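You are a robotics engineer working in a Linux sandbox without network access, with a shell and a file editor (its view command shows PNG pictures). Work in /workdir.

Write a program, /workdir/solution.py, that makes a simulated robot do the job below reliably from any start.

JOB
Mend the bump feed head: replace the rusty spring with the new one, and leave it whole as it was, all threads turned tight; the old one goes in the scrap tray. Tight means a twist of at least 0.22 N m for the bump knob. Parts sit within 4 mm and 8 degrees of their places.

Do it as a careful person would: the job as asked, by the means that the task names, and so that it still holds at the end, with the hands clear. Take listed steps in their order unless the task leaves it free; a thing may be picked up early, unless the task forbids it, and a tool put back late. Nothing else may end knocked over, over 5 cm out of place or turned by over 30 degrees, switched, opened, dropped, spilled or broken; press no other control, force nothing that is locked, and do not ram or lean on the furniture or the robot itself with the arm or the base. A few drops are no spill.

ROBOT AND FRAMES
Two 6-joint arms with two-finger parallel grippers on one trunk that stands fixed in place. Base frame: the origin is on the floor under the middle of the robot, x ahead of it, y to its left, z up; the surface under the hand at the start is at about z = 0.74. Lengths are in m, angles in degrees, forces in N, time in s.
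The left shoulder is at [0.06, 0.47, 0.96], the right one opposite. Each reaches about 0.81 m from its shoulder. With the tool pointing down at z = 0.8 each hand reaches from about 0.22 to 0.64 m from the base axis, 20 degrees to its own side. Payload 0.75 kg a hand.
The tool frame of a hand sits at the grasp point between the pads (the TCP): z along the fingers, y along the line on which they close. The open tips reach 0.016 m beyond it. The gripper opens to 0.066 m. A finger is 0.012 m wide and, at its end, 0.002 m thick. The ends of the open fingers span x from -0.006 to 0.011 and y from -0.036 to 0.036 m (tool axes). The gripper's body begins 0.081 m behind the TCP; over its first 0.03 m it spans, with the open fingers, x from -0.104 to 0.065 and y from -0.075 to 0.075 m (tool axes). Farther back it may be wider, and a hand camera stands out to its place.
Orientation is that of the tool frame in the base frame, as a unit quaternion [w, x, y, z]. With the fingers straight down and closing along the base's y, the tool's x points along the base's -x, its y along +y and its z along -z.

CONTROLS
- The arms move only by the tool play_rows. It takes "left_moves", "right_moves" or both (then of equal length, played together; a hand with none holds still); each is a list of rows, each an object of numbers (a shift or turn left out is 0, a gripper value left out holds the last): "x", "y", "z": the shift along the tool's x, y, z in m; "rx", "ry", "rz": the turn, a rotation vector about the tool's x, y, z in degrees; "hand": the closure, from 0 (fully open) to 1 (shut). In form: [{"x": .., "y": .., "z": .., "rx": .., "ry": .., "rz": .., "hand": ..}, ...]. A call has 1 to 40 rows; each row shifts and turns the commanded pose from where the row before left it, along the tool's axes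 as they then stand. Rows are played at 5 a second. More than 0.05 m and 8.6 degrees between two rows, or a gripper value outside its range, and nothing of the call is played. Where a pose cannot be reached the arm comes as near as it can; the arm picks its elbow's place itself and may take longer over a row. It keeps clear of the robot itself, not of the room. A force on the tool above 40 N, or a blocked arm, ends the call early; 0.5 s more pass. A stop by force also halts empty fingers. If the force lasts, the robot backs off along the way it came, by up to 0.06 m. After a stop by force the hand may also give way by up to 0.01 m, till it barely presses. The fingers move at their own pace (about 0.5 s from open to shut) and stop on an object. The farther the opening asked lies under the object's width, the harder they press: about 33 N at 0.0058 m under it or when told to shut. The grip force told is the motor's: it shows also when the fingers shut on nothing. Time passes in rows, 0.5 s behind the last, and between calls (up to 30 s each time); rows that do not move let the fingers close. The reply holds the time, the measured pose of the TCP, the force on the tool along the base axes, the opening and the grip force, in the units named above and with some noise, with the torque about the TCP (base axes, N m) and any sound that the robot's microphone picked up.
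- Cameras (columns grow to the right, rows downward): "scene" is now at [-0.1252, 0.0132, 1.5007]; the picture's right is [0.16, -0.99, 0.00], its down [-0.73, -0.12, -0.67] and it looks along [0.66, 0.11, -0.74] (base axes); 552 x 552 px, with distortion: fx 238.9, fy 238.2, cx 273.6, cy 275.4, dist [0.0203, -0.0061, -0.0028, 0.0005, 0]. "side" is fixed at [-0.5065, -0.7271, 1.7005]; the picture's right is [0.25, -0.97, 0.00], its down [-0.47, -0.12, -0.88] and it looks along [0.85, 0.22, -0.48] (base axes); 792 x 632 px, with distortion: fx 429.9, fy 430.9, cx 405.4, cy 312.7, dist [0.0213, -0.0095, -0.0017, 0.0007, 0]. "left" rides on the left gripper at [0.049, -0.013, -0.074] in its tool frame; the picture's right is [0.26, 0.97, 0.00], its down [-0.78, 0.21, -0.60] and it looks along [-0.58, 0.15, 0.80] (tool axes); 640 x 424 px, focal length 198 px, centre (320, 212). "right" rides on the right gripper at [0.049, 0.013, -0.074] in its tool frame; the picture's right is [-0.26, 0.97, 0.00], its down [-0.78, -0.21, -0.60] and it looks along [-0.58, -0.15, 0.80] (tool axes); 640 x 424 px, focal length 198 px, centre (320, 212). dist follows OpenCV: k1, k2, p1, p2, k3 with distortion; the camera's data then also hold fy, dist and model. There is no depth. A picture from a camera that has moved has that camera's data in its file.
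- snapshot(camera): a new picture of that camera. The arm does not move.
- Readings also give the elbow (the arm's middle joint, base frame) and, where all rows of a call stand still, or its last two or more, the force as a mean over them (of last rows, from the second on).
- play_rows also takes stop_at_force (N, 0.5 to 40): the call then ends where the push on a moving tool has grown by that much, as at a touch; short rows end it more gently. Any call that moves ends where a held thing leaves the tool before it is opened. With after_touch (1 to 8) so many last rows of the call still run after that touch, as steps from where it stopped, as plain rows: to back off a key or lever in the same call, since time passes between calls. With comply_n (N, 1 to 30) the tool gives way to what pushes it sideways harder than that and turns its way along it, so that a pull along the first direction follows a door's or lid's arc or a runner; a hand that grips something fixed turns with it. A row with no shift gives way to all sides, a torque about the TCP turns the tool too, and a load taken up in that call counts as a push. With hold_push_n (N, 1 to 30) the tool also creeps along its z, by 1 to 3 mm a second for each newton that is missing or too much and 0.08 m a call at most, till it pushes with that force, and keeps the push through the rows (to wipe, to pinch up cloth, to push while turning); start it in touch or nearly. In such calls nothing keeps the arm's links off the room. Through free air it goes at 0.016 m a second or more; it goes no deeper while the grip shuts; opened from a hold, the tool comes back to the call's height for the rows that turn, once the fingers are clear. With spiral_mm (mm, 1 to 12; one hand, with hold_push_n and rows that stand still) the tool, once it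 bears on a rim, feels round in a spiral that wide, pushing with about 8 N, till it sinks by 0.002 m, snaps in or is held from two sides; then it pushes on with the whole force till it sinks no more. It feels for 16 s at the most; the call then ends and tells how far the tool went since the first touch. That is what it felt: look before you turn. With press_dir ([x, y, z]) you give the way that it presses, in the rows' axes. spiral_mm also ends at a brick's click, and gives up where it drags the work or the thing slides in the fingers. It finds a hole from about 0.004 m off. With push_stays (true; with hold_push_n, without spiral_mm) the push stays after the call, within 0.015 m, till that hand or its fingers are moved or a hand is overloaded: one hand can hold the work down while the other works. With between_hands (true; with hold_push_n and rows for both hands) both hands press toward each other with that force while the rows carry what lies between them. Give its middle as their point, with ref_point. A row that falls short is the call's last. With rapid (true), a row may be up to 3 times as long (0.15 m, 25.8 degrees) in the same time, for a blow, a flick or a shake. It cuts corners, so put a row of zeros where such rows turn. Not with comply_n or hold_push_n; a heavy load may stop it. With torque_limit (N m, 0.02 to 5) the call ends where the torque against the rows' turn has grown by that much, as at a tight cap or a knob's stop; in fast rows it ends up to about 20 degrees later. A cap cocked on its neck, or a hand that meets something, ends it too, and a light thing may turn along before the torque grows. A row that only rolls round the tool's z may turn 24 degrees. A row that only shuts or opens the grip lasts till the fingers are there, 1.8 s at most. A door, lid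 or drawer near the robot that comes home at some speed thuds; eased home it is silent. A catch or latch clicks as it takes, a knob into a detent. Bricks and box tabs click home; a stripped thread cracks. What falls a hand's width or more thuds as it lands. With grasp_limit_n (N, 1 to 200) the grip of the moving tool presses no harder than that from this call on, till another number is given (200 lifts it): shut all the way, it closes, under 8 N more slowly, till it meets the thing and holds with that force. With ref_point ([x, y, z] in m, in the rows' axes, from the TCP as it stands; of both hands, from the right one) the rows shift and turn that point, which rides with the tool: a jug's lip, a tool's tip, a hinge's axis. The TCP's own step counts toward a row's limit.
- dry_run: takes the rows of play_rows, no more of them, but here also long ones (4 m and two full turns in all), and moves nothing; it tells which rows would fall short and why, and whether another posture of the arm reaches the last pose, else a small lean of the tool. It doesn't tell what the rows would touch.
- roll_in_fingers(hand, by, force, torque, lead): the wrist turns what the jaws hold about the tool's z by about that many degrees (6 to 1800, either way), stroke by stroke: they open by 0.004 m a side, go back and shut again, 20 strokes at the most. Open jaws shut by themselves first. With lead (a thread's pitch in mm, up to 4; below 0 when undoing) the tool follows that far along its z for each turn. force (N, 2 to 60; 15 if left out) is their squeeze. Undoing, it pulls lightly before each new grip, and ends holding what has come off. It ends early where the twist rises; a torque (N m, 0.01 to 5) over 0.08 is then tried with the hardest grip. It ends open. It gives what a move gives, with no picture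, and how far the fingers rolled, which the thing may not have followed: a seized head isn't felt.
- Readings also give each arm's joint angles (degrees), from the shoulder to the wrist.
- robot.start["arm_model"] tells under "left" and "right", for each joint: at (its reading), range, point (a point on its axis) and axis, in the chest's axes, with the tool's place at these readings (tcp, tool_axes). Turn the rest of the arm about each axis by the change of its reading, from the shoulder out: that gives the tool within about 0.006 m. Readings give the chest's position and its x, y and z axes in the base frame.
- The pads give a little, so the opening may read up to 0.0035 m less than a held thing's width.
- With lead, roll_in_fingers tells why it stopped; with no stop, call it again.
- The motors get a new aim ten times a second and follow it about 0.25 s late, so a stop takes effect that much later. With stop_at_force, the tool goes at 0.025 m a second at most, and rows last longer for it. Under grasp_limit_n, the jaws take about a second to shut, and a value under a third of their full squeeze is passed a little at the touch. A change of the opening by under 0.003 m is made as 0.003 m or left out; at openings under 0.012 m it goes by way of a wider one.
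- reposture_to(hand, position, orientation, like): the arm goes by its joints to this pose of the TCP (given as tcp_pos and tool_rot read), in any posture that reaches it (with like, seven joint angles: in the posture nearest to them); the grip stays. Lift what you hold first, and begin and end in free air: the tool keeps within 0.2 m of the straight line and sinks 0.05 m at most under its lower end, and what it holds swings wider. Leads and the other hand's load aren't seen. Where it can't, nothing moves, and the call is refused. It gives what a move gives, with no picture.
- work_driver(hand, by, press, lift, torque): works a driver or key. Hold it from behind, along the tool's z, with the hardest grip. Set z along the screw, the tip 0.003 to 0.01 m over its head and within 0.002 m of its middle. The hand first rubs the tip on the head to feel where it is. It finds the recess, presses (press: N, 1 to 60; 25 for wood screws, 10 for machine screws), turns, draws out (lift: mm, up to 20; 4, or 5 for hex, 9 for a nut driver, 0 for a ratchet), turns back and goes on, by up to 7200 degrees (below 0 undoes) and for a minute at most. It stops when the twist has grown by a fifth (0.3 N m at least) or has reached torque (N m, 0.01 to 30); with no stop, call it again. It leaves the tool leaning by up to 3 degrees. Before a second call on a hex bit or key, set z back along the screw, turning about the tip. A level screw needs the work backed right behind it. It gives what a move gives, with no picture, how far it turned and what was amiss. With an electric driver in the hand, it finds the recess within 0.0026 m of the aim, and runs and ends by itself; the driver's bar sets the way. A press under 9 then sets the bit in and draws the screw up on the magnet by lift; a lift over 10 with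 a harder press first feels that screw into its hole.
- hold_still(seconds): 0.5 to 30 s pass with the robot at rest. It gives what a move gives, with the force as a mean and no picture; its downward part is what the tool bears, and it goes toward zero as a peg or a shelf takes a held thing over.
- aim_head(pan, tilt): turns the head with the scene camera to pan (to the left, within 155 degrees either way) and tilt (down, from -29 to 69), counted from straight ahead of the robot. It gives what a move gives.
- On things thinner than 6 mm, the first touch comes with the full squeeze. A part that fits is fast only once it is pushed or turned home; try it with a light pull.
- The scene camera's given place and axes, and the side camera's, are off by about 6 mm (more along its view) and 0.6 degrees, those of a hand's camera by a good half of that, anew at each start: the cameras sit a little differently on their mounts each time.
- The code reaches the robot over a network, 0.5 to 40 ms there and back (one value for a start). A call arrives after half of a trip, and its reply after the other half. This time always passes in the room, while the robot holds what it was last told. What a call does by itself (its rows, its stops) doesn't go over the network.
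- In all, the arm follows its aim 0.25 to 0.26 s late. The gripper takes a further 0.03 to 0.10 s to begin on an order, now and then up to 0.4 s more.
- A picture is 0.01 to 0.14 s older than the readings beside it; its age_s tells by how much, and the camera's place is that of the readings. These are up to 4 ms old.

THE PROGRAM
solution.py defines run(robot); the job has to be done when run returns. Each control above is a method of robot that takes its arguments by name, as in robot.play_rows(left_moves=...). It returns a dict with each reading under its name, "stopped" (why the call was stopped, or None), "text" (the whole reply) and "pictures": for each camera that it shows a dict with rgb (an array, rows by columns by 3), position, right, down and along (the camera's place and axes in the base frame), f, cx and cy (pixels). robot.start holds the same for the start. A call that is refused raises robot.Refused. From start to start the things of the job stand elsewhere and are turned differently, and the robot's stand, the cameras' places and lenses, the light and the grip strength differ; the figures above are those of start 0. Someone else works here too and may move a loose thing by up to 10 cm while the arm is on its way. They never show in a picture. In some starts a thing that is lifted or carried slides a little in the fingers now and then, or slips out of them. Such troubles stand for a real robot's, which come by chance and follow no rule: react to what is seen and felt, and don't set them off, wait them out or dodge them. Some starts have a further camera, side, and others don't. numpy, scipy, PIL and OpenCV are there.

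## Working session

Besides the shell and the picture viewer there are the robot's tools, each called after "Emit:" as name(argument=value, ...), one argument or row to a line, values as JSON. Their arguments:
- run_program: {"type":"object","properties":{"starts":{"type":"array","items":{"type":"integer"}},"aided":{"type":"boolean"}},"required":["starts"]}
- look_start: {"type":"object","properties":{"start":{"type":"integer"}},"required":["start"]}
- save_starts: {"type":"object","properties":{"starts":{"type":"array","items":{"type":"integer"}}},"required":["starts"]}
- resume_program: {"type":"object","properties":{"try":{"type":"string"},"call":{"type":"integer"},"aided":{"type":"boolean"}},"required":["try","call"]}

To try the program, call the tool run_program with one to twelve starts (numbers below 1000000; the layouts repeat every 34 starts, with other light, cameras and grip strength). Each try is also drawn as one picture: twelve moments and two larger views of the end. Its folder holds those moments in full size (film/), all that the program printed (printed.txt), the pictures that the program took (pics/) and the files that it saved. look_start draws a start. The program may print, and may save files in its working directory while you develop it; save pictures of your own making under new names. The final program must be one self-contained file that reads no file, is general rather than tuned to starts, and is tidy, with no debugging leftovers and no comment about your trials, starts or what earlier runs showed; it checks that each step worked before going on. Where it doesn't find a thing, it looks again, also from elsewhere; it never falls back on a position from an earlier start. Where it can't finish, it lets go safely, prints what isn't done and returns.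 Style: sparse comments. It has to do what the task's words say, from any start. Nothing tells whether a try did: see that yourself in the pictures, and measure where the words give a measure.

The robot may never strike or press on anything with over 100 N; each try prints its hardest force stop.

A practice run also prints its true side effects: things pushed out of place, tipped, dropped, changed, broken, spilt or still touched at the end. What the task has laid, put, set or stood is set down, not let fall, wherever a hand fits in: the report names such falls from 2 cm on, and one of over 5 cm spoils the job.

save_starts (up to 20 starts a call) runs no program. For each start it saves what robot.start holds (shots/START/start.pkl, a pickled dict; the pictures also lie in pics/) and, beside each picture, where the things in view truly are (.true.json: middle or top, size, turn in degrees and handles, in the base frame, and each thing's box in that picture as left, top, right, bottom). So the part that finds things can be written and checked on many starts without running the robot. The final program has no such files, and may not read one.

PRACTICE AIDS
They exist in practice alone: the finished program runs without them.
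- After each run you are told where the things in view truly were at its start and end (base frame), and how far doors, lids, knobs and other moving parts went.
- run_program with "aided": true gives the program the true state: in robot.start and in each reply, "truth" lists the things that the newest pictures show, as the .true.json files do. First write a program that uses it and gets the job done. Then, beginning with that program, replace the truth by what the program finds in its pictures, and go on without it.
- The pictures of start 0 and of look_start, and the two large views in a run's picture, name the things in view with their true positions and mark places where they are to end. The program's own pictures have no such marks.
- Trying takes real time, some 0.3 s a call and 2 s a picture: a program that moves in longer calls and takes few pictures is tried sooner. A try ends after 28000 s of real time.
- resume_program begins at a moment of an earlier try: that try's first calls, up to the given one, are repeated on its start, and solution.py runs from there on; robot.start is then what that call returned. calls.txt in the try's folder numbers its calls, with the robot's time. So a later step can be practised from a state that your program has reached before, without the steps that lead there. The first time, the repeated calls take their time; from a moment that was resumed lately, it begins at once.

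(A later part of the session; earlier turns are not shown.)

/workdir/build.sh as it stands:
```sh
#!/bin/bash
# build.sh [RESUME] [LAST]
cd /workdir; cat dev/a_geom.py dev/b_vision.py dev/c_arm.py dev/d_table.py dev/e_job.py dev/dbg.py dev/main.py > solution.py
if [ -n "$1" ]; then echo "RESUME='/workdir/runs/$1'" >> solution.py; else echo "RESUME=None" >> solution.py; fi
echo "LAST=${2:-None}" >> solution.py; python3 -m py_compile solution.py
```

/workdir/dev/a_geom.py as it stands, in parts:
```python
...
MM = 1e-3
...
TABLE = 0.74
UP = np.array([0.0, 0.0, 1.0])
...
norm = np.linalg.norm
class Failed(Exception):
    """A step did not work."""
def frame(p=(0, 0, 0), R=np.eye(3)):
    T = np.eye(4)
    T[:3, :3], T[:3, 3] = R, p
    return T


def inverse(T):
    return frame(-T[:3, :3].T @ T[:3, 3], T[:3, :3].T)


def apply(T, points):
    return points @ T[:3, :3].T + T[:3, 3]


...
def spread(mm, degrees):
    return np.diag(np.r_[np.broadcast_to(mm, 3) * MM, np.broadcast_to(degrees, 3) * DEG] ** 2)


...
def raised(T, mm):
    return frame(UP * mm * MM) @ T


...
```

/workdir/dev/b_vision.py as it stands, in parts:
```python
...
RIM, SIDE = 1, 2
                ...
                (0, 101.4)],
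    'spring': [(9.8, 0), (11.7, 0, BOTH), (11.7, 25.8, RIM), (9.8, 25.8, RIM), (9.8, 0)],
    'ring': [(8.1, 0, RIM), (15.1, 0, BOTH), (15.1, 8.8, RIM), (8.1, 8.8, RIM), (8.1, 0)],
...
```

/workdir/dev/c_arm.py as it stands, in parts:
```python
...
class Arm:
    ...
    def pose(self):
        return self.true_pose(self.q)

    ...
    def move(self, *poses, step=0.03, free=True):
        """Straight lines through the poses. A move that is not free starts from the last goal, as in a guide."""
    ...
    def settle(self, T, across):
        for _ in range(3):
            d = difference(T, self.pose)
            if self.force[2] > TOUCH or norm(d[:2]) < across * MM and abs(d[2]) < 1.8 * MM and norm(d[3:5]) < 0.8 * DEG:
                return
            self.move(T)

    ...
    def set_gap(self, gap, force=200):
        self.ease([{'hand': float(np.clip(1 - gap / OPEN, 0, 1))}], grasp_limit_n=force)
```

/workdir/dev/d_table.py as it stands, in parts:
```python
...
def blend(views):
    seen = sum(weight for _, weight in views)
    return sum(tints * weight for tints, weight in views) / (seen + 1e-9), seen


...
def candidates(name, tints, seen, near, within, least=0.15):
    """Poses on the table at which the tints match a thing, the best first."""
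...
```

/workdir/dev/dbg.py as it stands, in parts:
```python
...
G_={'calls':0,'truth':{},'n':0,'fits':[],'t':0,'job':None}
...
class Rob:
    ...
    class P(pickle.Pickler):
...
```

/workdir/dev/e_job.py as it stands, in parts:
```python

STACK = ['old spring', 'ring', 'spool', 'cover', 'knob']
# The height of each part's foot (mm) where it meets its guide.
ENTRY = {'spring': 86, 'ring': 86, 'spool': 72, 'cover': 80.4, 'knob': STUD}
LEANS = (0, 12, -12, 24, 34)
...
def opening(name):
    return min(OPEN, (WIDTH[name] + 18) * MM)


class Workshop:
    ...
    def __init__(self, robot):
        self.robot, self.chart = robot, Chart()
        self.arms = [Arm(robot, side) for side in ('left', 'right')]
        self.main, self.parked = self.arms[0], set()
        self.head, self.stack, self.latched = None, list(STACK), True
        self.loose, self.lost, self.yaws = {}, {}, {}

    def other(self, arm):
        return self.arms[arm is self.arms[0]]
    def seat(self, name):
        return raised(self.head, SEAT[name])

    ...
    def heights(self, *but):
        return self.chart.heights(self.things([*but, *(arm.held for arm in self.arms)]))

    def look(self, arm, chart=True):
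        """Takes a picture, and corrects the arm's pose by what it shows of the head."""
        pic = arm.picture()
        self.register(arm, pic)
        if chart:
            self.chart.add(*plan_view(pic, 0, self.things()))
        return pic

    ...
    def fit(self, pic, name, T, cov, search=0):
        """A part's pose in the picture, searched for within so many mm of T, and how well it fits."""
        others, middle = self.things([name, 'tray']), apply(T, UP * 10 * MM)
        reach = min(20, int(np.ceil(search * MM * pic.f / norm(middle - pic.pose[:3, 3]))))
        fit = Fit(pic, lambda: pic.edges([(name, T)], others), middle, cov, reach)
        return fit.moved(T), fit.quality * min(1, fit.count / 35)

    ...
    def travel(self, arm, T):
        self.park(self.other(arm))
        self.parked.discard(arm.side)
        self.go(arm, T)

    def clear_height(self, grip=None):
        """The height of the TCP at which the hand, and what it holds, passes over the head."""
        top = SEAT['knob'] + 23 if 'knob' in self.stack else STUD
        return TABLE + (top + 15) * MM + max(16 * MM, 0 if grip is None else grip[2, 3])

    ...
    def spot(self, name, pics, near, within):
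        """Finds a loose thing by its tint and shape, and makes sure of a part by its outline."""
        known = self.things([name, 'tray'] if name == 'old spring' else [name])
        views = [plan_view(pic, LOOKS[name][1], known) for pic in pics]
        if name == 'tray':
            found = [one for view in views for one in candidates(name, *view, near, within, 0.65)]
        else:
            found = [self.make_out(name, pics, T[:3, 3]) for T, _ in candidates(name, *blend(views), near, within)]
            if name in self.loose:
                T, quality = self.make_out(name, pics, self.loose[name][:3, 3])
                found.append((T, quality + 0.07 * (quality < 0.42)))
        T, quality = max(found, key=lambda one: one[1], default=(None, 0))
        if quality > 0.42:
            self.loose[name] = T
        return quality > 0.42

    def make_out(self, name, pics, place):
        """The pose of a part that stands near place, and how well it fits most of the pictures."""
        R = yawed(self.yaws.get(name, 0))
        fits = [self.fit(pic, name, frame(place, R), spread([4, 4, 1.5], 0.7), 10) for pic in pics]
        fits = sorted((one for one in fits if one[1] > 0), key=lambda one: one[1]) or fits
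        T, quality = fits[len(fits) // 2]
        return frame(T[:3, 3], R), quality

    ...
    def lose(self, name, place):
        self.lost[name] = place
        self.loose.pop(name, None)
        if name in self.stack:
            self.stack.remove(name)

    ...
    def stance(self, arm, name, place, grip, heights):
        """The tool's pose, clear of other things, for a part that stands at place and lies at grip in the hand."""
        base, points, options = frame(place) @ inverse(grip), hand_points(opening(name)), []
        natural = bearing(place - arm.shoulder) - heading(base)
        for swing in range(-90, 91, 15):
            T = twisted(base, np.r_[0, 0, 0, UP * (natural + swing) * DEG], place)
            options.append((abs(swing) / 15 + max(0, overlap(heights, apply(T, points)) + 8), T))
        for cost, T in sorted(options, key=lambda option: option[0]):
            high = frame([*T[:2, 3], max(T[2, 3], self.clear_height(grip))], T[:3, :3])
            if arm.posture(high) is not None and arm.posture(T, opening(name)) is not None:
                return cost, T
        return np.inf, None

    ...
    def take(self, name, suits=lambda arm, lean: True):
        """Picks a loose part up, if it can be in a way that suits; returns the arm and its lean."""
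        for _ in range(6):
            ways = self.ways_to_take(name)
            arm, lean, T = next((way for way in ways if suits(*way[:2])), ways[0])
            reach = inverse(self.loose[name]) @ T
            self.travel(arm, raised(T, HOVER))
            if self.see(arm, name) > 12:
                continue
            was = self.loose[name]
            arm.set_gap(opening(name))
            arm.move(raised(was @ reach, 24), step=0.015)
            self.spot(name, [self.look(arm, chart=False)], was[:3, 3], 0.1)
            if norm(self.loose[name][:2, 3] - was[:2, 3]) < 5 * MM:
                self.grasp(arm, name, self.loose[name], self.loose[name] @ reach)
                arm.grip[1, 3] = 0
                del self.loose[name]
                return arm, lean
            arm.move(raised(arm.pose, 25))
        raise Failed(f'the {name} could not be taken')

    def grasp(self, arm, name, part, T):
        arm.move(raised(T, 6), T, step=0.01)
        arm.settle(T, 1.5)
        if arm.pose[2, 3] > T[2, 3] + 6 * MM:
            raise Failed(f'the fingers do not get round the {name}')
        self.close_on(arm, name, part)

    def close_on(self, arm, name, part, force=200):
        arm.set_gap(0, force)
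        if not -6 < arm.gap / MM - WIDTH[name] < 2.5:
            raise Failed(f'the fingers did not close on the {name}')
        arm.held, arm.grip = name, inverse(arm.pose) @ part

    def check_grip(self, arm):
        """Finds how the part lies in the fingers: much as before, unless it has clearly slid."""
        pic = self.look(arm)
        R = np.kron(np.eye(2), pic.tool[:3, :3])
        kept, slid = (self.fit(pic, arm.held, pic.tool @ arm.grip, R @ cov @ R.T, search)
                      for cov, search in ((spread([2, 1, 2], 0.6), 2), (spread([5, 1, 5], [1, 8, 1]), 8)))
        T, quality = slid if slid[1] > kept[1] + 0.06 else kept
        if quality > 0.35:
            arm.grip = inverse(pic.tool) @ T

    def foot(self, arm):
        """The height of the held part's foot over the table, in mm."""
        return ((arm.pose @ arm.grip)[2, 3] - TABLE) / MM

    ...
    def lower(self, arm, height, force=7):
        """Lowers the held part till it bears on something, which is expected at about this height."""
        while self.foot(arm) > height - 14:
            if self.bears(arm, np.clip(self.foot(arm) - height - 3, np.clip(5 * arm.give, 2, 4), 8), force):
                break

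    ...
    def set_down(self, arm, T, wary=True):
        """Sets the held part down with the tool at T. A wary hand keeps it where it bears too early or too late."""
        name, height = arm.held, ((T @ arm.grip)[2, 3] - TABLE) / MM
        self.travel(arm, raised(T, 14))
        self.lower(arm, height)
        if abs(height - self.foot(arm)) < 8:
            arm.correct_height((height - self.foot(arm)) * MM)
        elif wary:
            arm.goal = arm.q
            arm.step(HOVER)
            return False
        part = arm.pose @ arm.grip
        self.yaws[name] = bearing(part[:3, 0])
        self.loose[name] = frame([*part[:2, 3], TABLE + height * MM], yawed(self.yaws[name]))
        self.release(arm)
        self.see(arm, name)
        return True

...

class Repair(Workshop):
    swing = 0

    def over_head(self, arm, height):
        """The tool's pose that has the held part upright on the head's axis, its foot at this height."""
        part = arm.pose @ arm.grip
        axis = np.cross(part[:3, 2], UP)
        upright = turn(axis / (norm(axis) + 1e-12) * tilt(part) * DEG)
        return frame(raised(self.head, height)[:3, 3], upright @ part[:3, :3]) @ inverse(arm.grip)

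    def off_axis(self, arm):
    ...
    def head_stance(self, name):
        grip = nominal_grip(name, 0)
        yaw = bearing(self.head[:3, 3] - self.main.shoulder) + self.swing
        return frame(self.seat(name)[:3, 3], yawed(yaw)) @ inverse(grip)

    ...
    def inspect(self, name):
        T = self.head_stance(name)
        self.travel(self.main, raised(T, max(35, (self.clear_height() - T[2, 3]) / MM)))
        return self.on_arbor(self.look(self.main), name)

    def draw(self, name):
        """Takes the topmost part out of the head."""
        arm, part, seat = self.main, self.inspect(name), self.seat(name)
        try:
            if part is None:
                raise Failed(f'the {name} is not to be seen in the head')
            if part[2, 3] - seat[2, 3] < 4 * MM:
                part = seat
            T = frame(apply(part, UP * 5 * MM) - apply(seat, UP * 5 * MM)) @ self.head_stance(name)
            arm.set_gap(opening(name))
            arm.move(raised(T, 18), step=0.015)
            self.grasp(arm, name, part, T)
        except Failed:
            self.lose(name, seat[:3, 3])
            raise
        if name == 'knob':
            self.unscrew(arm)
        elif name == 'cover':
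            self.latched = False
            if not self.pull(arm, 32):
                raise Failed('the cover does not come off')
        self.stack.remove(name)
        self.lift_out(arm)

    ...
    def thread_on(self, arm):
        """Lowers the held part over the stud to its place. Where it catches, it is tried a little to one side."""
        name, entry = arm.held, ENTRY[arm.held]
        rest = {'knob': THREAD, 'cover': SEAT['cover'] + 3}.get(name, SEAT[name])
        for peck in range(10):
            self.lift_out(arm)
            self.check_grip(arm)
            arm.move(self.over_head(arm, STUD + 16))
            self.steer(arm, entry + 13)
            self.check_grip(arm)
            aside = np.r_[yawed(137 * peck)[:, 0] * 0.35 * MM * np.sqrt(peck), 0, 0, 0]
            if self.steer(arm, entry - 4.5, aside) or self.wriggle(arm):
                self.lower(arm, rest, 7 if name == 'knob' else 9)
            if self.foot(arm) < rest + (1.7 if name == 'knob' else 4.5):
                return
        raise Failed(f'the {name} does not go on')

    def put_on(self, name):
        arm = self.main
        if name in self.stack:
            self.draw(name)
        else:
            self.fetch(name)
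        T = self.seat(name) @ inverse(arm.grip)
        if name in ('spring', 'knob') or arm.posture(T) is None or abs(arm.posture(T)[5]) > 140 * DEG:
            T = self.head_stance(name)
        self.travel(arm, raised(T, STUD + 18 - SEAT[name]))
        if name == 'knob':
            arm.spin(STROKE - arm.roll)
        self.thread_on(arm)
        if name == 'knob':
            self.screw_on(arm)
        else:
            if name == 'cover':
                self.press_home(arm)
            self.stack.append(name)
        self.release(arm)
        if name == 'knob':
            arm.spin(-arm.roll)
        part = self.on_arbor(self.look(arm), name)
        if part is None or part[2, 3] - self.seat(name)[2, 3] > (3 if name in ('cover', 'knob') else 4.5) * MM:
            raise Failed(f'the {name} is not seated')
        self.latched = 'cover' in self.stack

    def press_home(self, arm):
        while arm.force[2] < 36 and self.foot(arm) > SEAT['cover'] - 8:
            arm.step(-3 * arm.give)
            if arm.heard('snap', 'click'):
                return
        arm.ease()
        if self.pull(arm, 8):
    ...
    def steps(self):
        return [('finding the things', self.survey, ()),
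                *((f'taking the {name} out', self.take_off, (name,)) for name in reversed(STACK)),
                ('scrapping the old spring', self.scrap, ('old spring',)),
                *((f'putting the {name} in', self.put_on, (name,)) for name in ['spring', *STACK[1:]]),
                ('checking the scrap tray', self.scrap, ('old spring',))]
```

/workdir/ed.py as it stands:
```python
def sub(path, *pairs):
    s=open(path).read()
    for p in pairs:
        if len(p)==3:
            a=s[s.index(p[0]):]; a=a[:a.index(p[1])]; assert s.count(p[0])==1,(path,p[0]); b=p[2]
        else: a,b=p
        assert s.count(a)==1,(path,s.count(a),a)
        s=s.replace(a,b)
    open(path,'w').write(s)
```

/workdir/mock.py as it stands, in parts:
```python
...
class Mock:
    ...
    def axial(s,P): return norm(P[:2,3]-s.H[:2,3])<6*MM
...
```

```bash
cd /workdir && awk '$1>=199 && $1<=228' runs/024_start67/log.txt | grep -v "FIT ring 0.[012]" | cut -c1-180; echo; awk '$1>=266 && $1<=290' runs/024_start68/log.txt | grep -v CAND | cut -c1-180
```

```text
 199   272    l travel.go 11 p [-109.5   19.7   62.4] e [-0.5  1.3  0.2] F [ 1 -1  4] Tz 0.03 gap 41.6   
 200   272       TRUTH thrust ring [0.218, 0.293, 0.744] yaw -101.0 tilt 0 [0.74, 0.749]
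 200   272  LOOK l True 0.77 206 [-0.1  0.2  0.1 -0.1  0.1 -0. ]
 200   272  CAND ring [('[-155.    48.1]', 0, 0.67)]
 200   272  FIT ring 0.82 103 from [-155.    48.1    0. ] to [-156.    47.2    1. ] tilt 0.0
 201   275    l travel.go 5 p [-108.2   19.5  133. ] e [ 1.5 -0.6  0.6] F [ 0  1 -4] Tz -0.08 gap 41.6   
 202   276    l go.spin 6 p [-108.7   19.9  134. ] e [ 2.3 -1.   1.7] F [ 0  0 -4] Tz 0.12 gap 41.6   
 203   279    l travel.go 11 p [-154.4   50.3   63. ] e [-0.2  1.5  0.2] F [ 1 -1  3] Tz -0.03 gap 41.6   
 204   279  LOOK l True 0.66 91 [0.8 0.9 0.1 0.2 0.  0.2]
 204   279  CAND ring [('[-159.    48.1]', 0, 0.85), ('[-251.   124.1]', 0, 0.37), ('[-239.    -1.9]', 0, 0.28)]
 204   279  FIT ring 0.64 112 from [-159.    48.1    0. ] to [-158.4   48.5    0.9] tilt 0.6
 204   279  FIT ring 0.63 112 from [-156.    47.2    1. ] to [-158.3   48.6    1.2] tilt 0.5
 205   280    l take.set_gap 2 p [-153.1   51.4   62.4] e [ 0.4  0.3 -0.7] F [ 2  0 -3] Tz -0.08 gap 47.6   
 206   282    l fetch.take 4 p [-156.6   49.4   41.3] e [ 0.  -0.6 -0.3] F [2 0 3] Tz 0.04 gap 47.6   
 207   282  LOOK l False 0.7 56 [ 0.1  0.4 -0.1  0.   0.1  0.1]
 207   282  CAND ring [('[-159.    48.1]', 0, 0.85)]
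 207   282  FIT ring 0.63 110 from [-159.    48.1    0. ] to [-158.    48.2    0.9] tilt 0.5
 207   282  FIT ring 0.61 110 from [-158.4   48.5    0.9] to [-158.    48.3    1.1] tilt 0.5
 208   284    l take.grasp 5 p [-153.2   49.8   19.8] e [3.  0.1 2.2] F [-4  3 16] Tz -0.01 gap 48.3   
 209   285       TRUTH thrust ring [0.219, 0.291, 0.745] yaw -101.0 tilt 0 [0.74, 0.749]
 209   285    l close_on.set_gap 2 p [-152.9   50.1   19.9] e [0.3 0.3 0.1] F [ 0 -1  0] Tz 0.11 gap 28.1   
 210   288       TRUTH thrust ring [0.221, 0.288, 0.861] yaw -100.0 tilt 1 [0.857, 0.866]
 210   288    l travel.go 6 p [-150.9   48.8  136.6] e [ 2.  -1.3  0.8] F [ 0  0 -5] Tz -0.03 gap 28.1 foot 117.7  
 211   289       TRUTH thrust ring [0.221, 0.288, 0.863] yaw 4.0 tilt 37 [0.849, 0.876]
 211   289    l go.spin 5 p [-149.6   48.2  137.5] e [ 2.1 -1.6  2. ] F [ 1  0 -4] Tz -0.1 gap 28.1 foot 120.1  
 212   293       TRUTH thrust ring [0.412, 0.457, 0.759] yaw 23.0 tilt 1 [0.755, 0.764]
 212   293    l travel.go 16 p [ 17.4 228.6  33.5] e [-4.8  1.3  0.5] F [0 1 1] Tz 0.02 gap 28.1 foot 14.5  
 213   294       TRUTH thrust ring [0.412, 0.454, 0.749] yaw 23.0 tilt 0 [0.744, 0.753]
 213   294    l bears.step 3 p [ 17.3 226.1  22.8] e [-5.  -1.2 -2.2] F [-5  0  2] Tz -0.09 gap 28.1 foot 3.8  
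 214   295       TRUTH thrust ring [0.411, 0.454, 0.746] yaw 23.0 tilt 1 [0.741, 0.75]
 214   295    l bears.step 1 p [ 16.6 226.1  19.9] e [-5.7 -1.2 -3.2] F [-5 -1  4] Tz 0.0 gap 28.1 foot 0.9  
 215   296    l bears.step 1 p [ 17.5 226.   18.7] e [-4.9 -1.3 -2.3] F [-3 -1  4] Tz -0.01 gap 28.1 foot -0.3  
 216   296       TRUTH thrust ring [0.414, 0.454, 0.745] yaw 23.0 tilt 0 [0.74, 0.749]
 216   296    l bears.step 1 p [ 19.2 226.4  18.6] e [-3.3 -0.9 -0.5] F [-6 -1  7] Tz 0.01 gap 28.1 foot -0.3  
 217   297    l bears.step 1 p [ 20.1 226.4  18.7] e [-2.5 -1.   1.6] F [-9 -1 10] Tz -0.05 gap 28.1 foot -0.3  
 218   298    l release.set_gap 2 p [ 20.5 230.2  19. ] e [0.4 3.9 0.3] F [1 1 0] Tz 0.02 gap 47.8   
 219   300    l set_down.release 7 p [ 22.8 225.5  64.5] e [ 2.3 -4.7  0.6] F [ 1  0 -5] Tz -0.01 gap 48.1   
 220   300  LOOK l False 0.98 17 [-0.6  0.8 -0.8  0.5  0.1  0.1]
 220   300  CAND ring [('[ 25.  224.1]', 0, 0.77), ('[161.  194.1]', 0, 0.36)]
 220   300  FIT ring 0.63 111 from [ 25.  224.1   0. ] to [ 23.8 224.8  -0.7] tilt 0.2
 220   300  FIT ring 0.63 111 from [ 24.9 225.    0. ] to [ 23.8 224.8  -0.7] tilt 0.2
 221   302    l travel.go 6 p [ 23.5 218.3  59.7] e [-1.2 -6.5 -1.6] F [-6  1  1] Tz -0.07 gap 48.1   
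 222   302  LOOK l False 0.89 22 [ 0.1  0.   0.  -0.  -0.   0. ]
 222   302  CAND ring [('[ 23.  228.1]', 0, 0.72), ('[161.  194.1]', 0, 0.31)]
 222   302  FIT ring 0.83 112 from [ 23.  228.1   0. ] to [ 22.7 227.   -0.9] tilt 0.3
 222   302  FIT ring 0.83 112 from [ 23.8 224.8  -0.7] to [ 22.8 227.1  -1. ] tilt 0.3
 223   304    l take.set_gap 2 p [ 24.4 217.7  59.5] e [ 0.8 -0.5 -0.3] F [ 2 -1 -1] Tz -0.01 gap 48.1   
 224   305    l fetch.take 4 p [ 23.4 225.8  40.1] e [-0.3 -1.2  0. ] F [1 0 3] Tz -0.06 gap 48.1   
 225   305  LOOK l False 0.0 0 [0. 0. 0. 0. 0. 0.]
 225   305  CAND ring [('[ 23.  228.1]', 0, 0.66)]
 225   305  FIT ring 0.77 111 from [ 23.  228.1   0. ] to [ 23.2 227.   -1.1] tilt 0.3
 225   305  FIT ring 0.78 111 from [ 22.7 227.   -0.9] to [ 23.3 227.   -1.2] tilt 0.3
 226   306    l take.grasp 4 p [ 23.4 226.4  16.2] e [-0.9 -0.6  0.4] F [0 1 2] Tz -0.08 gap 48.1   
 227   308    l close_on.set_gap 2 p [ 23.1 226.6  16.2] e [-0.3  0.2  0. ] F [-1  0 -1] Tz 0.0 gap 28.8   
 228   313       TRUTH thrust ring [0.373, 0.232, 0.863] yaw -90.0 tilt 1 [0.858, 0.868]
 228   313    l travel.go 24 p [  2.5   2.6 135.4] e [ 2.5  2.4 -1.4] F [-3  4  0] Tz 0.06 gap 28.8 foot 118.0  

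 266   353       TRUTH wound spool [0.419, 0.081, 0.841] yaw -89.0 tilt 1 [0.815, 0.866]
 266   353    l bears.step 1 p [  0.3  -0.1 121.1] e [ 1.4 -1.2  1.2] F [ 0 -1  2] Tz -0.03 gap 37.2 foot 75.7  
 267   354       TRUTH wound spool [0.419, 0.081, 0.839] yaw -89.0 tilt 1 [0.814, 0.864]
 267   354    l bears.step 1 p [ -0.1   0.1 119. ] e [ 1.  -1.1  1.6] F [ 1 -2  2] Tz -0.02 gap 37.2 foot 73.6  
 268   354       TRUTH wound spool [0.419, 0.081, 0.835] yaw -89.0 tilt 1 [0.81, 0.861]
 268   354    l bears.step 1 p [ -0.2   0.2 115.6] e [ 0.9 -1.   0.7] F [-2  0  2] Tz -0.04 gap 37.2 foot 70.2  
 269   355       TRUTH wound spool [0.419, 0.081, 0.833] yaw -89.0 tilt 1 [0.808, 0.859]
 269   355    l bears.step 1 p [  0.4   0.  113.7] e [ 1.6 -1.1  1.3] F [ 1 -1  3] Tz -0.03 gap 37.2 foot 68.3  
 270   356       TRUTH wound spool [0.419, 0.081, 0.825] yaw -89.0 tilt 1 [0.8, 0.851]
 270   356    l bears.step 3 p [  0.4   0.2 105.5] e [ 1.5 -1.   1.1] F [ 0 -2  3] Tz 0.03 gap 37.2 foot 60.1  
 271   357       TRUTH wound spool [0.42, 0.081, 0.817] yaw -89.0 tilt 1 [0.792, 0.842]
 271   357    l bears.step 3 p [ 1.  -0.2 97.3] e [ 2.1 -1.4  0.9] F [ 1 -2  2] Tz 0.09 gap 37.2 foot 51.9  
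 272   358       TRUTH thrust ring [0.419, 0.08, 0.805] yaw -92.0 tilt 3 [0.8, 0.811]
 272   358       TRUTH wound spool [0.42, 0.081, 0.813] yaw -89.0 tilt 1 [0.787, 0.838]
 272   358    l bears.step 3 p [ 1.   0.1 92.6] e [ 2.2 -1.   4.2] F [ 2 -4  7] Tz 0.02 gap 37.2 foot 47.2  
 273   359    l bears.step 2 p [ 1.7 -0.8 92.7] e [ 2.8 -1.9  8.5] F [ 2 -3 11] Tz 0.0 gap 37.2 foot 47.4  
 274   360       TRUTH thrust ring [0.42, 0.08, 0.805] yaw -90.0 tilt 0 [0.8, 0.809]
 274   360       TRUTH wound spool [0.42, 0.081, 0.816] yaw -89.0 tilt 1 [0.79, 0.841]
 274   360    l lift_out.step 3 p [ 0.6  0.3 95.9] e [-0.3  0.8 -2.8] F [ 2 -2 -6] Tz 0.01 gap 37.2 foot 50.5  
 275   362       TRUTH thrust ring [0.421, 0.08, 0.81] yaw -90.0 tilt 3 [0.805, 0.815]
 275   362       TRUTH wound spool [0.422, 0.08, 0.828] yaw -89.0 tilt 1 [0.803, 0.854]
 275   362    l lift_out.step 4 p [  2.6  -0.9 108.4] e [ 2.  -0.1  0. ] F [ 0  0 -5] Tz -0.09 gap 37.2 foot 63.0  
 276   363       TRUTH thrust ring [0.42, 0.08, 0.823] yaw -90.0 tilt 15 [0.813, 0.832]
 276   363       TRUTH wound spool [0.421, 0.08, 0.844] yaw -89.0 tilt 1 [0.818, 0.869]
 276   363    l lift_out.step 5 p [  2.   -0.3 124.2] e [2.7 0.1 0.5] F [ 0 -1 -6] Tz 0.01 gap 37.2 foot 78.8  
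 277   365       TRUTH thrust ring [0.42, 0.079, 0.805] yaw -84.0 tilt 0 [0.8, 0.809]
 277   365       TRUTH wound spool [0.42, 0.081, 0.869] yaw -89.0 tilt 1 [0.843, 0.894]
 277   365    l lift_out.step 8 p [  1.3   0.4 149.5] e [2.8 0.8 1.2] F [ 2 -2 -5] Tz -0.08 gap 37.2 foot 104.1  
 278   366       TRUTH wound spool [0.417, 0.079, 0.88] yaw -90.0 tilt 1 [0.854, 0.905]
 278   366    l lift_out.step 3 p [ -1.6  -1.3 160.4] e [ 0.6 -0.6  0.8] F [ 1  1 -5] Tz -0.08 gap 37.2 foot 115.0  
 279   366  LOOK l True 0.54 197 [-0.  -0.1 -0.1  0.   0.   0. ]
 279   366  FIT spool 0.77 138 from [ -2.3  -1.  115.2] to [ -2.2  -0.9 115.2] tilt 0.2
 279   366  FIT spool 0.78 138 from [ -2.3  -1.  115.2] to [ -2.2  -0.9 115.2] tilt 0.2
 280   368       TRUTH wound spool [0.419, 0.079, 0.883] yaw -89.0 tilt 1 [0.858, 0.909]
 280   368    l put_on.thread_on 2 p [  0.1  -1.8 164.1] e [ 0.  -1.6  1.3] F [-10   9  -2] Tz 0.04 gap 37.2 foot 118.7  
 281   369       TRUTH wound spool [0.419, 0.08, 0.877] yaw -89.0 tilt 0 [0.852, 0.902]
 281   369    l bears.step 3 p [  0.6  -0.3 157.9] e [ 0.6 -1.3  0. ] F [-2  1  1] Tz 0.09 gap 37.2 foot 112.4  
 282   370       TRUTH wound spool [0.42, 0.081, 0.873] yaw -89.0 tilt 1 [0.848, 0.898]
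 282   370    l bears.step 2 p [  0.7   0.8 153.5] e [ 1.1 -0.2  0.7] F [ 0 -2  1] Tz 0.08 gap 37.2 foot 108.1  
 283   371       TRUTH wound spool [0.42, 0.081, 0.868] yaw -89.0 tilt 1 [0.843, 0.894]
 283   371    l bears.step 2 p [  0.8   0.7 148.9] e [1.7 0.4 1.1] F [ 1 -1  4] Tz 0.05 gap 37.2 foot 103.5  
 284   372       TRUTH wound spool [0.419, 0.08, 0.863] yaw -89.0 tilt 1 [0.837, 0.888]
 284   372    l bears.step 2 p [ -0.1  -0.5 143.2] e [ 1.3 -0.2  0.4] F [ 1 -1  2] Tz 0.02 gap 37.2 foot 97.8  
 285   372       TRUTH wound spool [0.419, 0.08, 0.858] yaw -90.0 tilt 1 [0.833, 0.884]
 285   372    l bears.step 2 p [ -0.2  -0.5 138.8] e [ 1.2 -0.2  0.9] F [2 0 3] Tz 0.01 gap 37.2 foot 93.4  
 286   373       TRUTH wound spool [0.419, 0.08, 0.854] yaw -90.0 tilt 1 [0.828, 0.879]
 286   373    l bears.step 2 p [  0.1  -1.  134. ] e [ 1.5 -0.7  1.2] F [ 1 -2  2] Tz 0.09 gap 37.2 foot 88.6  
 287   374       TRUTH wound spool [0.418, 0.081, 0.849] yaw -89.0 tilt 1 [0.824, 0.874]
 287   374    l bears.step 1 p [ -0.8   0.1 129.3] e [ 0.7 -0.2 -0. ] F [ 1 -2  2] Tz 0.01 gap 37.2 foot 83.8  
 288   374  LOOK l True 0.53 189 [-0.1 -0.4 -0.  -0.   0.  -0. ]
 288   374  FIT spool 0.76 137 from [-1.5  0.4 83.7] to [-1.5  0.4 83.8] tilt 0.1
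 288   374  FIT spool 0.76 137 from [-1.5  0.4 83.7] to [-1.5  0.5 83.8] tilt 0.1
 289   375       TRUTH wound spool [0.42, 0.081, 0.845] yaw -89.0 tilt 1 [0.819, 0.87]
 289   375    l bears.step 2 p [  0.7   0.3 124.9] e [1.8 0.1 0.6] F [ 1 -1  3] Tz 0.12 gap 37.2 foot 79.5  
 290   376       TRUTH wound spool [0.419, 0.082, 0.84] yaw -89.0 tilt 1 [0.814, 0.865]
 290   376    l bears.step 1 p [ -0.1   1.  120. ] e [ 1.6  1.  -0.8] F [ 2 -2  1] Tz -0.06 gap 37.2 foot 74.6  
```

```bash
cd /workdir && python3 - <<'E'
from ed import sub
sub('dev/a_geom.py',("'spring': [(9.8, 0), (11.7","'spring': [(9.8, 0, RIM), (11.7"))
sub('dev/e_job.py',
("STACK = ['old spring', 'ring', 'spool', 'cover', 'knob']\n","STACK = ['old spring', 'ring', 'spool', 'cover', 'knob']\nREBUILT = ['spring', *STACK[1:]]\n"),
("        self.loose, self.lost, self.yaws = {}, {}, {}\n","        self.loose, self.lost, self.yaws = {}, {}, {}\n        self.seated, self.swing = [], 0\n"),
("""class Repair(Workshop):
    swing = 0
""",'''class Repair(Workshop):
    """The work on the head itself."""
'''),
("return TABLE + (top + 15) * MM","return TABLE + (top + 18) * MM"),
("            found = [self.make_out(name, pics, T[:3, 3]) for T, _ in candidates","        T, quality = max(found","""            places = candidates(name, *blend(views), near, within)
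            found = [self.make_out(name, pics, T[:3, 3]) for T, _ in places]
            if name in self.loose:
                T, quality = self.make_out(name, pics, self.loose[name][:3, 3])
                tinted = any(score > 0.4 and norm(P[:2, 3] - T[:2, 3]) < 9 * MM for P, score in places)
                found.append((T, max(quality, min(quality + 0.16 * tinted, 0.43))))
"""),
("options.append((abs(swing) / 15 + max","options.append((abs(swing - self.swing) / 15 + max"),
("            if norm(self.loose[name][:2, 3] - was[:2, 3]) < 5 * MM:","                return arm, lean","""            part = self.loose[name]
            if norm(part[:2, 3] - was[:2, 3]) < 5 * MM:
                self.grasp(arm, name, part, part @ reach)
                arm.grip[1, 3] = 0
                del self.loose[name]
"""),
("    def grasp(self, arm, name, part, T):","    def close_on(","""    def grasp(self, arm, name, part, T):
        try:
            arm.move(raised(T, 6), T, step=0.01)
            arm.settle(T, 1.5)
            if arm.pose[2, 3] > T[2, 3] + 6 * MM:
                raise Failed(f'the fingers do not get round the {name}')
            self.close_on(arm, name, part)
        except Failed:
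            self.lose(name, part[:3, 3])
            raise

"""),
("        arm, part, seat = self.main, self.inspect(name), self.seat(name)\n","        if name == 'knob':\n            self.unscrew","""        arm, part, seat = self.main, self.inspect(name), self.seat(name)
        if part is None:
            self.lose(name, seat[:3, 3])
            raise Failed(f'the {name} is not to be seen in the head')
        if part[2, 3] - seat[2, 3] < 4 * MM:
            part = seat
        T = frame(apply(part, UP * 5 * MM) - apply(seat, UP * 5 * MM)) @ self.head_stance(name)
        arm.set_gap(opening(name))
        arm.move(raised(T, 18), step=0.015)
        self.grasp(arm, name, part, T)
"""),
("        pic = self.look(arm)\n        R = np.kron","    def foot(self","""        pic, name, best = self.look(arm), arm.held, 0.35
        R, part = np.kron(np.eye(2), pic.tool[:3, :3]), pic.tool @ arm.grip
        guesses = [(0, spread([2, 1, 2], 0.6), 2, 0), (0, spread([5, 1, 5], [1, 8, 1]), 8, 0.06)]
        # A spring's coils look alike at many heights.
        guesses += [(drop, spread([2, 1, 2.5], [0.6, 2, 0.6]), 3, 0.2 if 'spring' in name else 0.06)
                    for drop in range(4, 21, 4)]
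        for drop, cov, search, doubt in guesses:
            T, quality = self.fit(pic, name, raised(part, -drop), R @ cov @ R.T, search)
            if quality - doubt > best:
                best, arm.grip = quality - doubt, inverse(pic.tool) @ T

"""),
("        while self.foot(arm) > height - 14:\n","        while self.foot(arm) > height - 14 and arm.force[2] < force + 6:\n"),
("""        self.travel(arm, raised(T, 14))
        self.lower(arm, height)
""","""        self.travel(arm, raised(T, 22))
        self.check_grip(arm)
        self.lower(arm, height)
        if abs(height - self.foot(arm)) > 5:
            self.check_grip(arm)
"""),
("""        raise Failed(f'the {name} does not go on')
""","""        self.seated = self.seated[:-1]
        raise Failed(f'the {name} does not go on')
"""),
("""        self.latched = 'cover' in self.stack
""","""        self.latched = 'cover' in self.stack
        self.seated.append(name)

    def build(self, *names):
        \"\"\"Puts the parts on in their order. One on which the next would not go is put on anew.\"\"\"
        for name in names[len(self.seated):]:
            self.put_on(name)
"""),
("*((f'putting the {name} in', self.put_on, (name,)) for name in ['spring', *STACK[1:]]),","*((f'putting the {name} in', self.build, REBUILT[:i + 1]) for i, name in enumerate(REBUILT)),"),
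)
E
./build.sh; sed -n 1,80p mock.py
```

```text
import sys,os,pickle,json,glob,copy,numpy as np,cv2
from ortho import things
S={}; exec(compile(open('/workdir/solution.py').read(),'solution.py','exec'),S); globals().update({k:v for k,v in S.items() if k[0]!='_' and k not in('things','log')})
COL={'housing':(45,45,45),'spring':(170,170,175),'old spring':(110,55,35),'ring':(240,225,200),'spool':(130,130,135),'cover':(200,60,70),'knob':(40,40,42)}
class Mock:
    class Refused(Exception): pass
    def __init__(s,n,events=()):
        s.start=pickle.load(open(f'/workdir/shots/{n}/start.pkl','rb')); T=things(n); s.t=0; s.events=list(events)
        if n==33: T['scrap tray']=dict(centre=[.314,.037],yaw=-82)
        s.H=on_table(T['head cover']['centre'],T['head cover']['yaw']+90); s.tray=on_table(T['scrap tray']['centre'],T['scrap tray']['yaw'])
        l=T.get('leaflet',dict(centre=[.7,.2],yaw=-90)); s.leaf=on_table(l['centre'],l['yaw']+90)
        s.parts={k:raised(s.H,SEAT[k]) for k in STACK}; s.parts['spring']=on_table(T['new spring']['centre'])
        s.thread=0.; s.snap=True; s.A={}
        for k in ('left','right'):
            class A: pass
            a=s.A[k]=A(); a.kin=Kinematics(s.start,k); a.q=np.array(s.start[k+'_joint angles'])[JOINTS]*DEG; a.cmd=a.T=a.kin.forward(a.q)[0]; a.gap=.066; a.held=None; a.F=np.zeros(3); a.tz=0; a.qc=a.q
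            p=Picture(s.start['pictures'][k]); a.given=inverse(a.T)@p.given; a.mount=fit_mount(p,a.given,.066)
    def reply(s,text='',stopped=None,pics={}):
        r=dict(t=s.t,text=text,stopped=stopped,pictures=pics)
        for k,a in s.A.items():
            j=np.zeros(7); j[JOINTS]=a.q/DEG
            r.update({k+'_joint angles':j.round(1),k+'_tcp_pos':a.T[:3,3].round(4),k+'_finger_gap':a.gap,k+'_contact_force':a.F,k+'_ft_torque':[0,0,a.tz],k+'_finger_force':0})
        return r
    def axial(s,P): return norm(P[:2,3]-s.H[:2,3])<6*MM
    def floor(s,name,P):
        if s.axial(P): return TABLE+MM*(89+min(s.thread,9.5) if name=='knob' else 60.8 if name=='cover' and not s.snap else SEAT[name])
        return TABLE+4*MM*all(abs(apply(inverse(s.tray),P[:3,3])[:2])<TRAY[:2]*MM)
    def play_rows(s,left_moves=None,right_moves=None,torque_limit=None,**o):
        a=s.A['left' if left_moves else 'right']; text=''; rows=left_moves or right_moves; assert len(rows)<=40; s.t+=.5
        for row in rows:
            g=lambda *k:np.array([row.get(i,0.) for i in k]); s.t+=.2
            assert norm(g('x','y','z'))<=.05 and (norm(g('rx','ry','rz'))<=8.6 or not g('x','y','rx','ry').any() and abs(row['rz'])<=24),row
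            assert all(type(v) in (float,int,np.float64) for v in row.values())
            cmd=a.cmd@frame(g('x','y','z'),turn(g('rx','ry','rz')*DEG)); q=a.kin.solve(cmd,a.qc)
            if q is None: a.cmd=a.T; return s.reply('out of reach')
            a.cmd,a.qc=cmd,q; sl=np.array([.3,.62,.42,.15,.1,.3])*DEG; qn=q-np.eye(6)[1]*DEG*(1.2-3*norm((cmd[:3,3]-a.kin.shoulder)[:2]))
            qf=a.q.clip(qn-sl,qn+sl); T=a.kin.forward(qf)[0]; a.F=UP*4*(qn-qf)[1]/sl[1]; a.tz=0
            if a.held:
                P=T@a.grip; was=a.T@a.grip
                if a.held=='knob' and s.axial(P) and was[2,3]<TABLE+98.6*MM:
                    s.thread=min(9.6,s.thread-row.get('rz',0)/360*1.3); a.tz=.1
                    if s.thread<0:
                        s.thread=0; a.tz=.6
                        if torque_limit: a.cmd,a.qc=a.T,a.q; return s.reply('','the torque grew')
                elif a.held=='knob': s.thread=9.6
                low=s.floor(a.held,P); d=low-P[2,3]
                if a.held=='cover' and s.axial(P):
                    if s.snap and d<-12*MM: s.snap=False; text='heard: pop'
                    elif not s.snap and d>18*MM: s.snap=True; text='heard: snap'; d-=2.5*MM
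                if d>0 or s.axial(P) and (a.held=='cover' and s.snap or a.held=='knob' and s.thread<9): T=frame(UP*d)@T; a.F=a.F+UP*d*1300
            a.T=T; a.q=a.kin.solve(T,q)
            for e in list(s.events):
                if e(s,a): s.events.remove(e)
            if a.held: s.parts[a.held]=T@a.grip
            if 'hand' in row:
                gap=(1-row['hand'])*.066; s.t+=.5
                if a.held and gap>a.gap:
                    P=s.parts[a.held].copy(); fall=P[2,3]-s.floor(a.held,P)
                    if fall>3*MM: print('FALL',a.held,fall)
                    P[2,3]-=fall; s.parts[a.held]=P; a.held=None
                if not a.held:
                    for name,P in sorted(s.parts.items(),key=lambda i:-WIDTH[i[0]]):
                        c=apply(P,UP*(GRIP[name]-8)*MM); d=apply(inverse(T),c)/MM-[0,0,8]
                        if gap<WIDTH[name]*MM<a.gap and abs(d[0])<9 and abs(d[1])<10 and abs(d[2])<7:
                            a.held=name; a.grip=inverse(T)@P; a.grip[1,3]*=s.axial(P); a.gap=(WIDTH[name]-1.5)*MM; break
                    else: a.gap=gap
        return s.reply(text)
    def snapshot(s,camera):
        a=s.A[camera]; C=a.T@a.mount; G=a.T@a.given; v,u=np.mgrid[:424,:640]
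        rays=np.c_[(u.ravel()-319.5)/198,(v.ravel()-211.5)/198,np.ones(u.size)]@C[:3,:3].T; e=C[:3,3]
        def plane(T,z):
            E=apply(inverse(T),e); D=rays@T[:3,:3]; t=(z*MM-E[2])/D[:,2]; return np.where(t>0,t,np.inf),(E+t[:,None]*D)/MM
        im=np.full((u.size,3),(120.,115,110)); depth=np.full(u.size,np.inf)
        def put(t,k,c): k=k&(t<depth); depth[k]=t[k]; im[k]=c if np.ndim(c)==1 else c[k]
        t,P=plane(s.H,0); edge=max(.2,s.H[0,3]-.25)-s.H[0,3]; put(t,(P[:,0]>edge*1e3)&(P[:,1]>-420),(215,165,120))
        t,P=plane(s.H,3); put(t,(abs(P[:,0])<55)&(abs(P[:,1])<60),(160,75,45))
        t,P=plane(s.H,9.5); put(t,np.hypot(abs(P[:,0])-45,abs(P[:,1])-50)<4.1,(200,200,200))
        for z in (2,12,22): t,P=plane(s.tray,z); put(t,(abs(P[:,0])<65)&(abs(P[:,1])<50)&((z==2)|(abs(P[:,0])>58)|(abs(P[:,1])>43)),(150,150,155))
        t,P=plane(s.leaf@frame([-.0965,0,0],turn([0,-54*DEG,0])),0); put(t,(P[:,0]>0)&(P[:,0]<328)&(abs(P[:,1])<210),(235,225,215))
        for name,T in [('housing',s.H),*s.parts.items()]:Traceback (most recent call last):
  File "<stdin>", line 2, in <module>
  File "/workdir/ed.py", line 7, in sub
    assert s.count(a)==1,(path,s.count(a),a)
           ^^^^^^^^^^^^^
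AssertionError: ('dev/a_geom.py', 0, "'spring': [(9.8, 0), (11.7")
```

```bash
cd /workdir && python3 - <<'E'
from ed import sub
sub('dev/b_vision.py',("'spring': [(9.8, 0), (11.7","'spring': [(9.8, 0, RIM), (11.7"))
sub('dev/e_job.py',
("STACK = ['old spring', 'ring', 'spool', 'cover', 'knob']\n","STACK = ['old spring', 'ring', 'spool', 'cover', 'knob']\nREBUILT = ['spring', *STACK[1:]]\n"),
("        self.loose, self.lost, self.yaws = {}, {}, {}\n","        self.loose, self.lost, self.yaws = {}, {}, {}\n        self.seated, self.swing = [], 0\n"),
("""class Repair(Workshop):
    swing = 0
""",'''class Repair(Workshop):
    """The work on the head itself."""
'''),
("return TABLE + (top + 15) * MM","return TABLE + (top + 18) * MM"),
("            found = [self.make_out(name, pics, T[:3, 3]) for T, _ in candidates","        T, quality = max(found","""            places = candidates(name, *blend(views), near, within)
            found = [self.make_out(name, pics, T[:3, 3]) for T, _ in places]
            if name in self.loose:
                T, quality = self.make_out(name, pics, self.loose[name][:3, 3])
                tinted = any(score > 0.4 and norm(P[:2, 3] - T[:2, 3]) < 9 * MM for P, score in places)
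                found.append((T, max(quality, min(quality + 0.16 * tinted, 0.43))))
"""),
("options.append((abs(swing) / 15 + max","options.append((abs(swing - self.swing) / 15 + max"),
("            if norm(self.loose[name][:2, 3] - was[:2, 3]) < 5 * MM:","                return arm, lean","""            part = self.loose[name]
            if norm(part[:2, 3] - was[:2, 3]) < 5 * MM:
                self.grasp(arm, name, part, part @ reach)
                arm.grip[1, 3] = 0
                del self.loose[name]
"""),
("    def grasp(self, arm, name, part, T):","    def close_on(","""    def grasp(self, arm, name, part, T):
        try:
            arm.move(raised(T, 6), T, step=0.01)
            arm.settle(T, 1.5)
            if arm.pose[2, 3] > T[2, 3] + 6 * MM:
                raise Failed(f'the fingers do not get round the {name}')
            self.close_on(arm, name, part)
        except Failed:
            self.lose(name, part[:3, 3])
            raise

"""),
("        arm, part, seat = self.main, self.inspect(name), self.seat(name)\n","        if name == 'knob':\n            self.unscrew","""        arm, part, seat = self.main, self.inspect(name), self.seat(name)
        if part is None:
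            self.lose(name, seat[:3, 3])
            raise Failed(f'the {name} is not to be seen in the head')
        if part[2, 3] - seat[2, 3] < 4 * MM:
            part = seat
        T = frame(apply(part, UP * 5 * MM) - apply(seat, UP * 5 * MM)) @ self.head_stance(name)
        arm.set_gap(opening(name))
        arm.move(raised(T, 18), step=0.015)
        self.grasp(arm, name, part, T)
"""),
("        pic = self.look(arm)\n        R = np.kron","    def foot(self","""        pic, name, best = self.look(arm), arm.held, 0.35
        R, part = np.kron(np.eye(2), pic.tool[:3, :3]), pic.tool @ arm.grip
        guesses = [(0, spread([2, 1, 2], 0.6), 2, 0), (0, spread([5, 1, 5], [1, 8, 1]), 8, 0.06)]
        # A spring's coils look alike at many heights.
        guesses += [(drop, spread([2, 1, 2.5], [0.6, 2, 0.6]), 3, 0.2 if 'spring' in name else 0.06)
                    for drop in range(4, 21, 4)]
        for drop, cov, search, doubt in guesses:
            T, quality = self.fit(pic, name, raised(part, -drop), R @ cov @ R.T, search)
            if quality - doubt > best:
                best, arm.grip = quality - doubt, inverse(pic.tool) @ T

"""),
("        while self.foot(arm) > height - 14:\n","        while self.foot(arm) > height - 14 and arm.force[2] < force + 6:\n"),
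("""        self.travel(arm, raised(T, 14))
        self.lower(arm, height)
""","""        self.travel(arm, raised(T, 22))
        self.check_grip(arm)
        self.lower(arm, height)
        if abs(height - self.foot(arm)) > 5:
            self.check_grip(arm)
"""),
("""        raise Failed(f'the {name} does not go on')
""","""        self.seated = self.seated[:-1]
        raise Failed(f'the {name} does not go on')
"""),
("""        self.latched = 'cover' in self.stack
""","""        self.latched = 'cover' in self.stack
        self.seated.append(name)

    def build(self, *names):
        \"\"\"Puts the parts on in their order. One on which the next would not go is put on anew.\"\"\"
        for name in names[len(self.seated):]:
            self.put_on(name)
"""),
("*((f'putting the {name} in', self.put_on, (name,)) for name in ['spring', *STACK[1:]]),","*((f'putting the {name} in', self.build, REBUILT[:i + 1]) for i, name in enumerate(REBUILT)),"),
)
E
./build.sh; sed -n 80,140p mock.py
```

```text
        for name,T in [('housing',s.H),*s.parts.items()]:
            E=apply(inverse(T),e)/MM; D=rays@T[:3,:3]/MM; pr=np.array([c[:2] for c in PROFILES[name]],float); c=np.array([0,0,pr[:,1].mean()])-E
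            k=np.flatnonzero(norm(np.cross(D,c),axis=1)/norm(D,axis=1)<1.5*norm(pr-[0,pr[:,1].mean()],axis=1).max())
            t=np.full(u.size,np.inf); t[k]=first_hit(name,E,D[k]); k=np.flatnonzero(t<depth); Q=E+t[k,None]*D[k]; Q=np.c_[norm(Q[:,:2],axis=1),Q[:,2]]
            A,B=pr[:-1],np.diff(pr,axis=0); w=(((Q[:,None]-A)*B).sum(2)/(B*B).sum(1)).clip(0,1); seg=norm(Q[:,None]-A-w[...,None]*B,axis=2).argmin(1)
            im[k]=np.array(COL[name])*np.where(B[seg,1]==0,1.05,.55+.12*(seg%3))[:,None]*(1+(name=='housing')*(seg>8)*1.5)[:,None]; depth[k]=t[k]
        rgb=cv2.GaussianBlur(im.reshape(424,640,3),(0,0),.7).clip(0,255).astype(np.uint8)
        shot=dict(rgb=rgb,f=198.,cx=320,cy=212,position=G[:3,3],right=G[:3,0],down=G[:3,1],along=G[:3,2])
        return s.reply(pics={camera:shot})
if __name__=='__main__':
    for n in sys.argv[1:]:
        n,*ev=n.split(':'); os.chdir('/workdir'); E={}; exec(open('mock_events.py').read(),globals(),E) if ev else 0
        m=Mock(int(n),[eval(x,E) for x in ev]); os.makedirs(f'/tmp/mock/{n}',exist_ok=True); os.chdir(f'/tmp/mock/{n}'); os.system('rm -f *'); S['KEEP']=False; S['LOG'][0]=None; S['G_'].update(calls=0,job=None)
        print('---',n,ev); S['run'](m)
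        print('   ',{k:tuple(((P[:3,3]-(s:=m.tray if k=='old spring' else m.H)[:3,3])*1e3).round().astype(int).tolist()) for k,P in m.parts.items()},m.thread,m.snap)
```

```bash
cd /workdir && cat mock_events.py; cat >> mock_events.py <<'E'

def slide(name,after,mm,dist=.05):
    def e(s,a):
        if a.held==name and G_['calls']>after and norm(a.T[:2,3]-s.H[:2,3])>dist: a.grip[2,3]+=mm*MM; print('SLIDE',name,G_['calls']); return True
    return e
def jam(name,after):
    st={}
    def e(s,a):
        if not st and G_['calls']>after and a.held==name:
            st['f']=s.floor; s.floor=lambda n,P: st['f'](n,P)+.02*(n==name and s.axial(P)); print('JAM',G_['calls'])
        if st and a.held==REBUILT[REBUILT.index(name)-1]: s.floor=st['f']; print('UNJAM',G_['calls']); return True
    return e
E
(timeout 550 python3 mock.py "0:slide('knob',0,11):slide('cover',200,12):slide('spool',0,18):slide('ring',200,6,.01)" > v/m1.txt 2>&1 & timeout 550 python3 mock.py "3:jam('spool',200):slip('knob',250,100)" > v/m2.txt 2>&1; wait); cat v/m1.txt v/m2.txt
```

```text
import numpy as np
def slip(name,t0,z=40,off=(10,5),axial=None):
    def e(s,a):
        if a.held==name and s.t>t0:
            P=a.T@a.grip
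            if (P[2,3]-.74)*1e3>z and (axial is None or axial==s.axial(P)):
                if not s.axial(P): P[:2,3]+=np.array(off)*1e-3
                else: P[:2,3]=s.H[:2,3]
                P[2,3]=s.floor(name,P); P[:3,:3]=np.eye(3); s.parts[name]=P; a.held=None; a.gap=0.; print('   * slip',name,P[:3,3].round(3),s.t); return True
    return e
def move(name,t0,off):
    def e(s,a):
        if s.t>t0 and a.held!=name:
            T=s.tray if name=='tray' else s.parts[name]; T[:2,3]+=np.array(off)*1e-3; print('   * move',name,s.t); return True
    return e
--- 0 ["slide('knob',0,11)", "slide('cover',200,12)", "slide('spool',0,18)", "slide('ring',200,6,.01)"]
[18 20s] head [408.   66.5] left {'tray': ('[  26.  -250.5]', 90), 'spring': ('[-111.5  -38.1]', 0)}
SLIDE knob 69
SLIDE spool 118
SLIDE ring 235
SLIDE cover 295
[410 499s] DONE
[410 499s] real 76 cpu 76
    {'old spring': (1, 0, 4), 'ring': (0, 0, 60), 'spool': (0, 0, 40), 'cover': (0, 0, 58), 'knob': (0, -1, 89), 'spring': (0, 0, 34)} 0.0 True
--- 3 ["jam('spool',200)", "slip('knob',250,100)"]
[18 21s] head [366.5  67.8] left {'tray': ('[  29.5 -251.8]', 90), 'spring': ('[ 81.  -83.8]', 0)}
JAM 287
[494 533s] MISHAP the spool does not go on
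UNJAM 516
   * slip knob [0.3 0.2 0.7] 651.200000000005
[618 653s] MISHAP the knob has slipped out of the fingers
[709 787s] DONE
[709 787s] real 95 cpu 104
    {'old spring': (2, 1, 4), 'ring': (0, 0, 60), 'spool': (0, 0, 40), 'cover': (0, 0, 58), 'knob': (0, 0, 89), 'spring': (0, 0, 34)} 0.0011006926970357524 True
```

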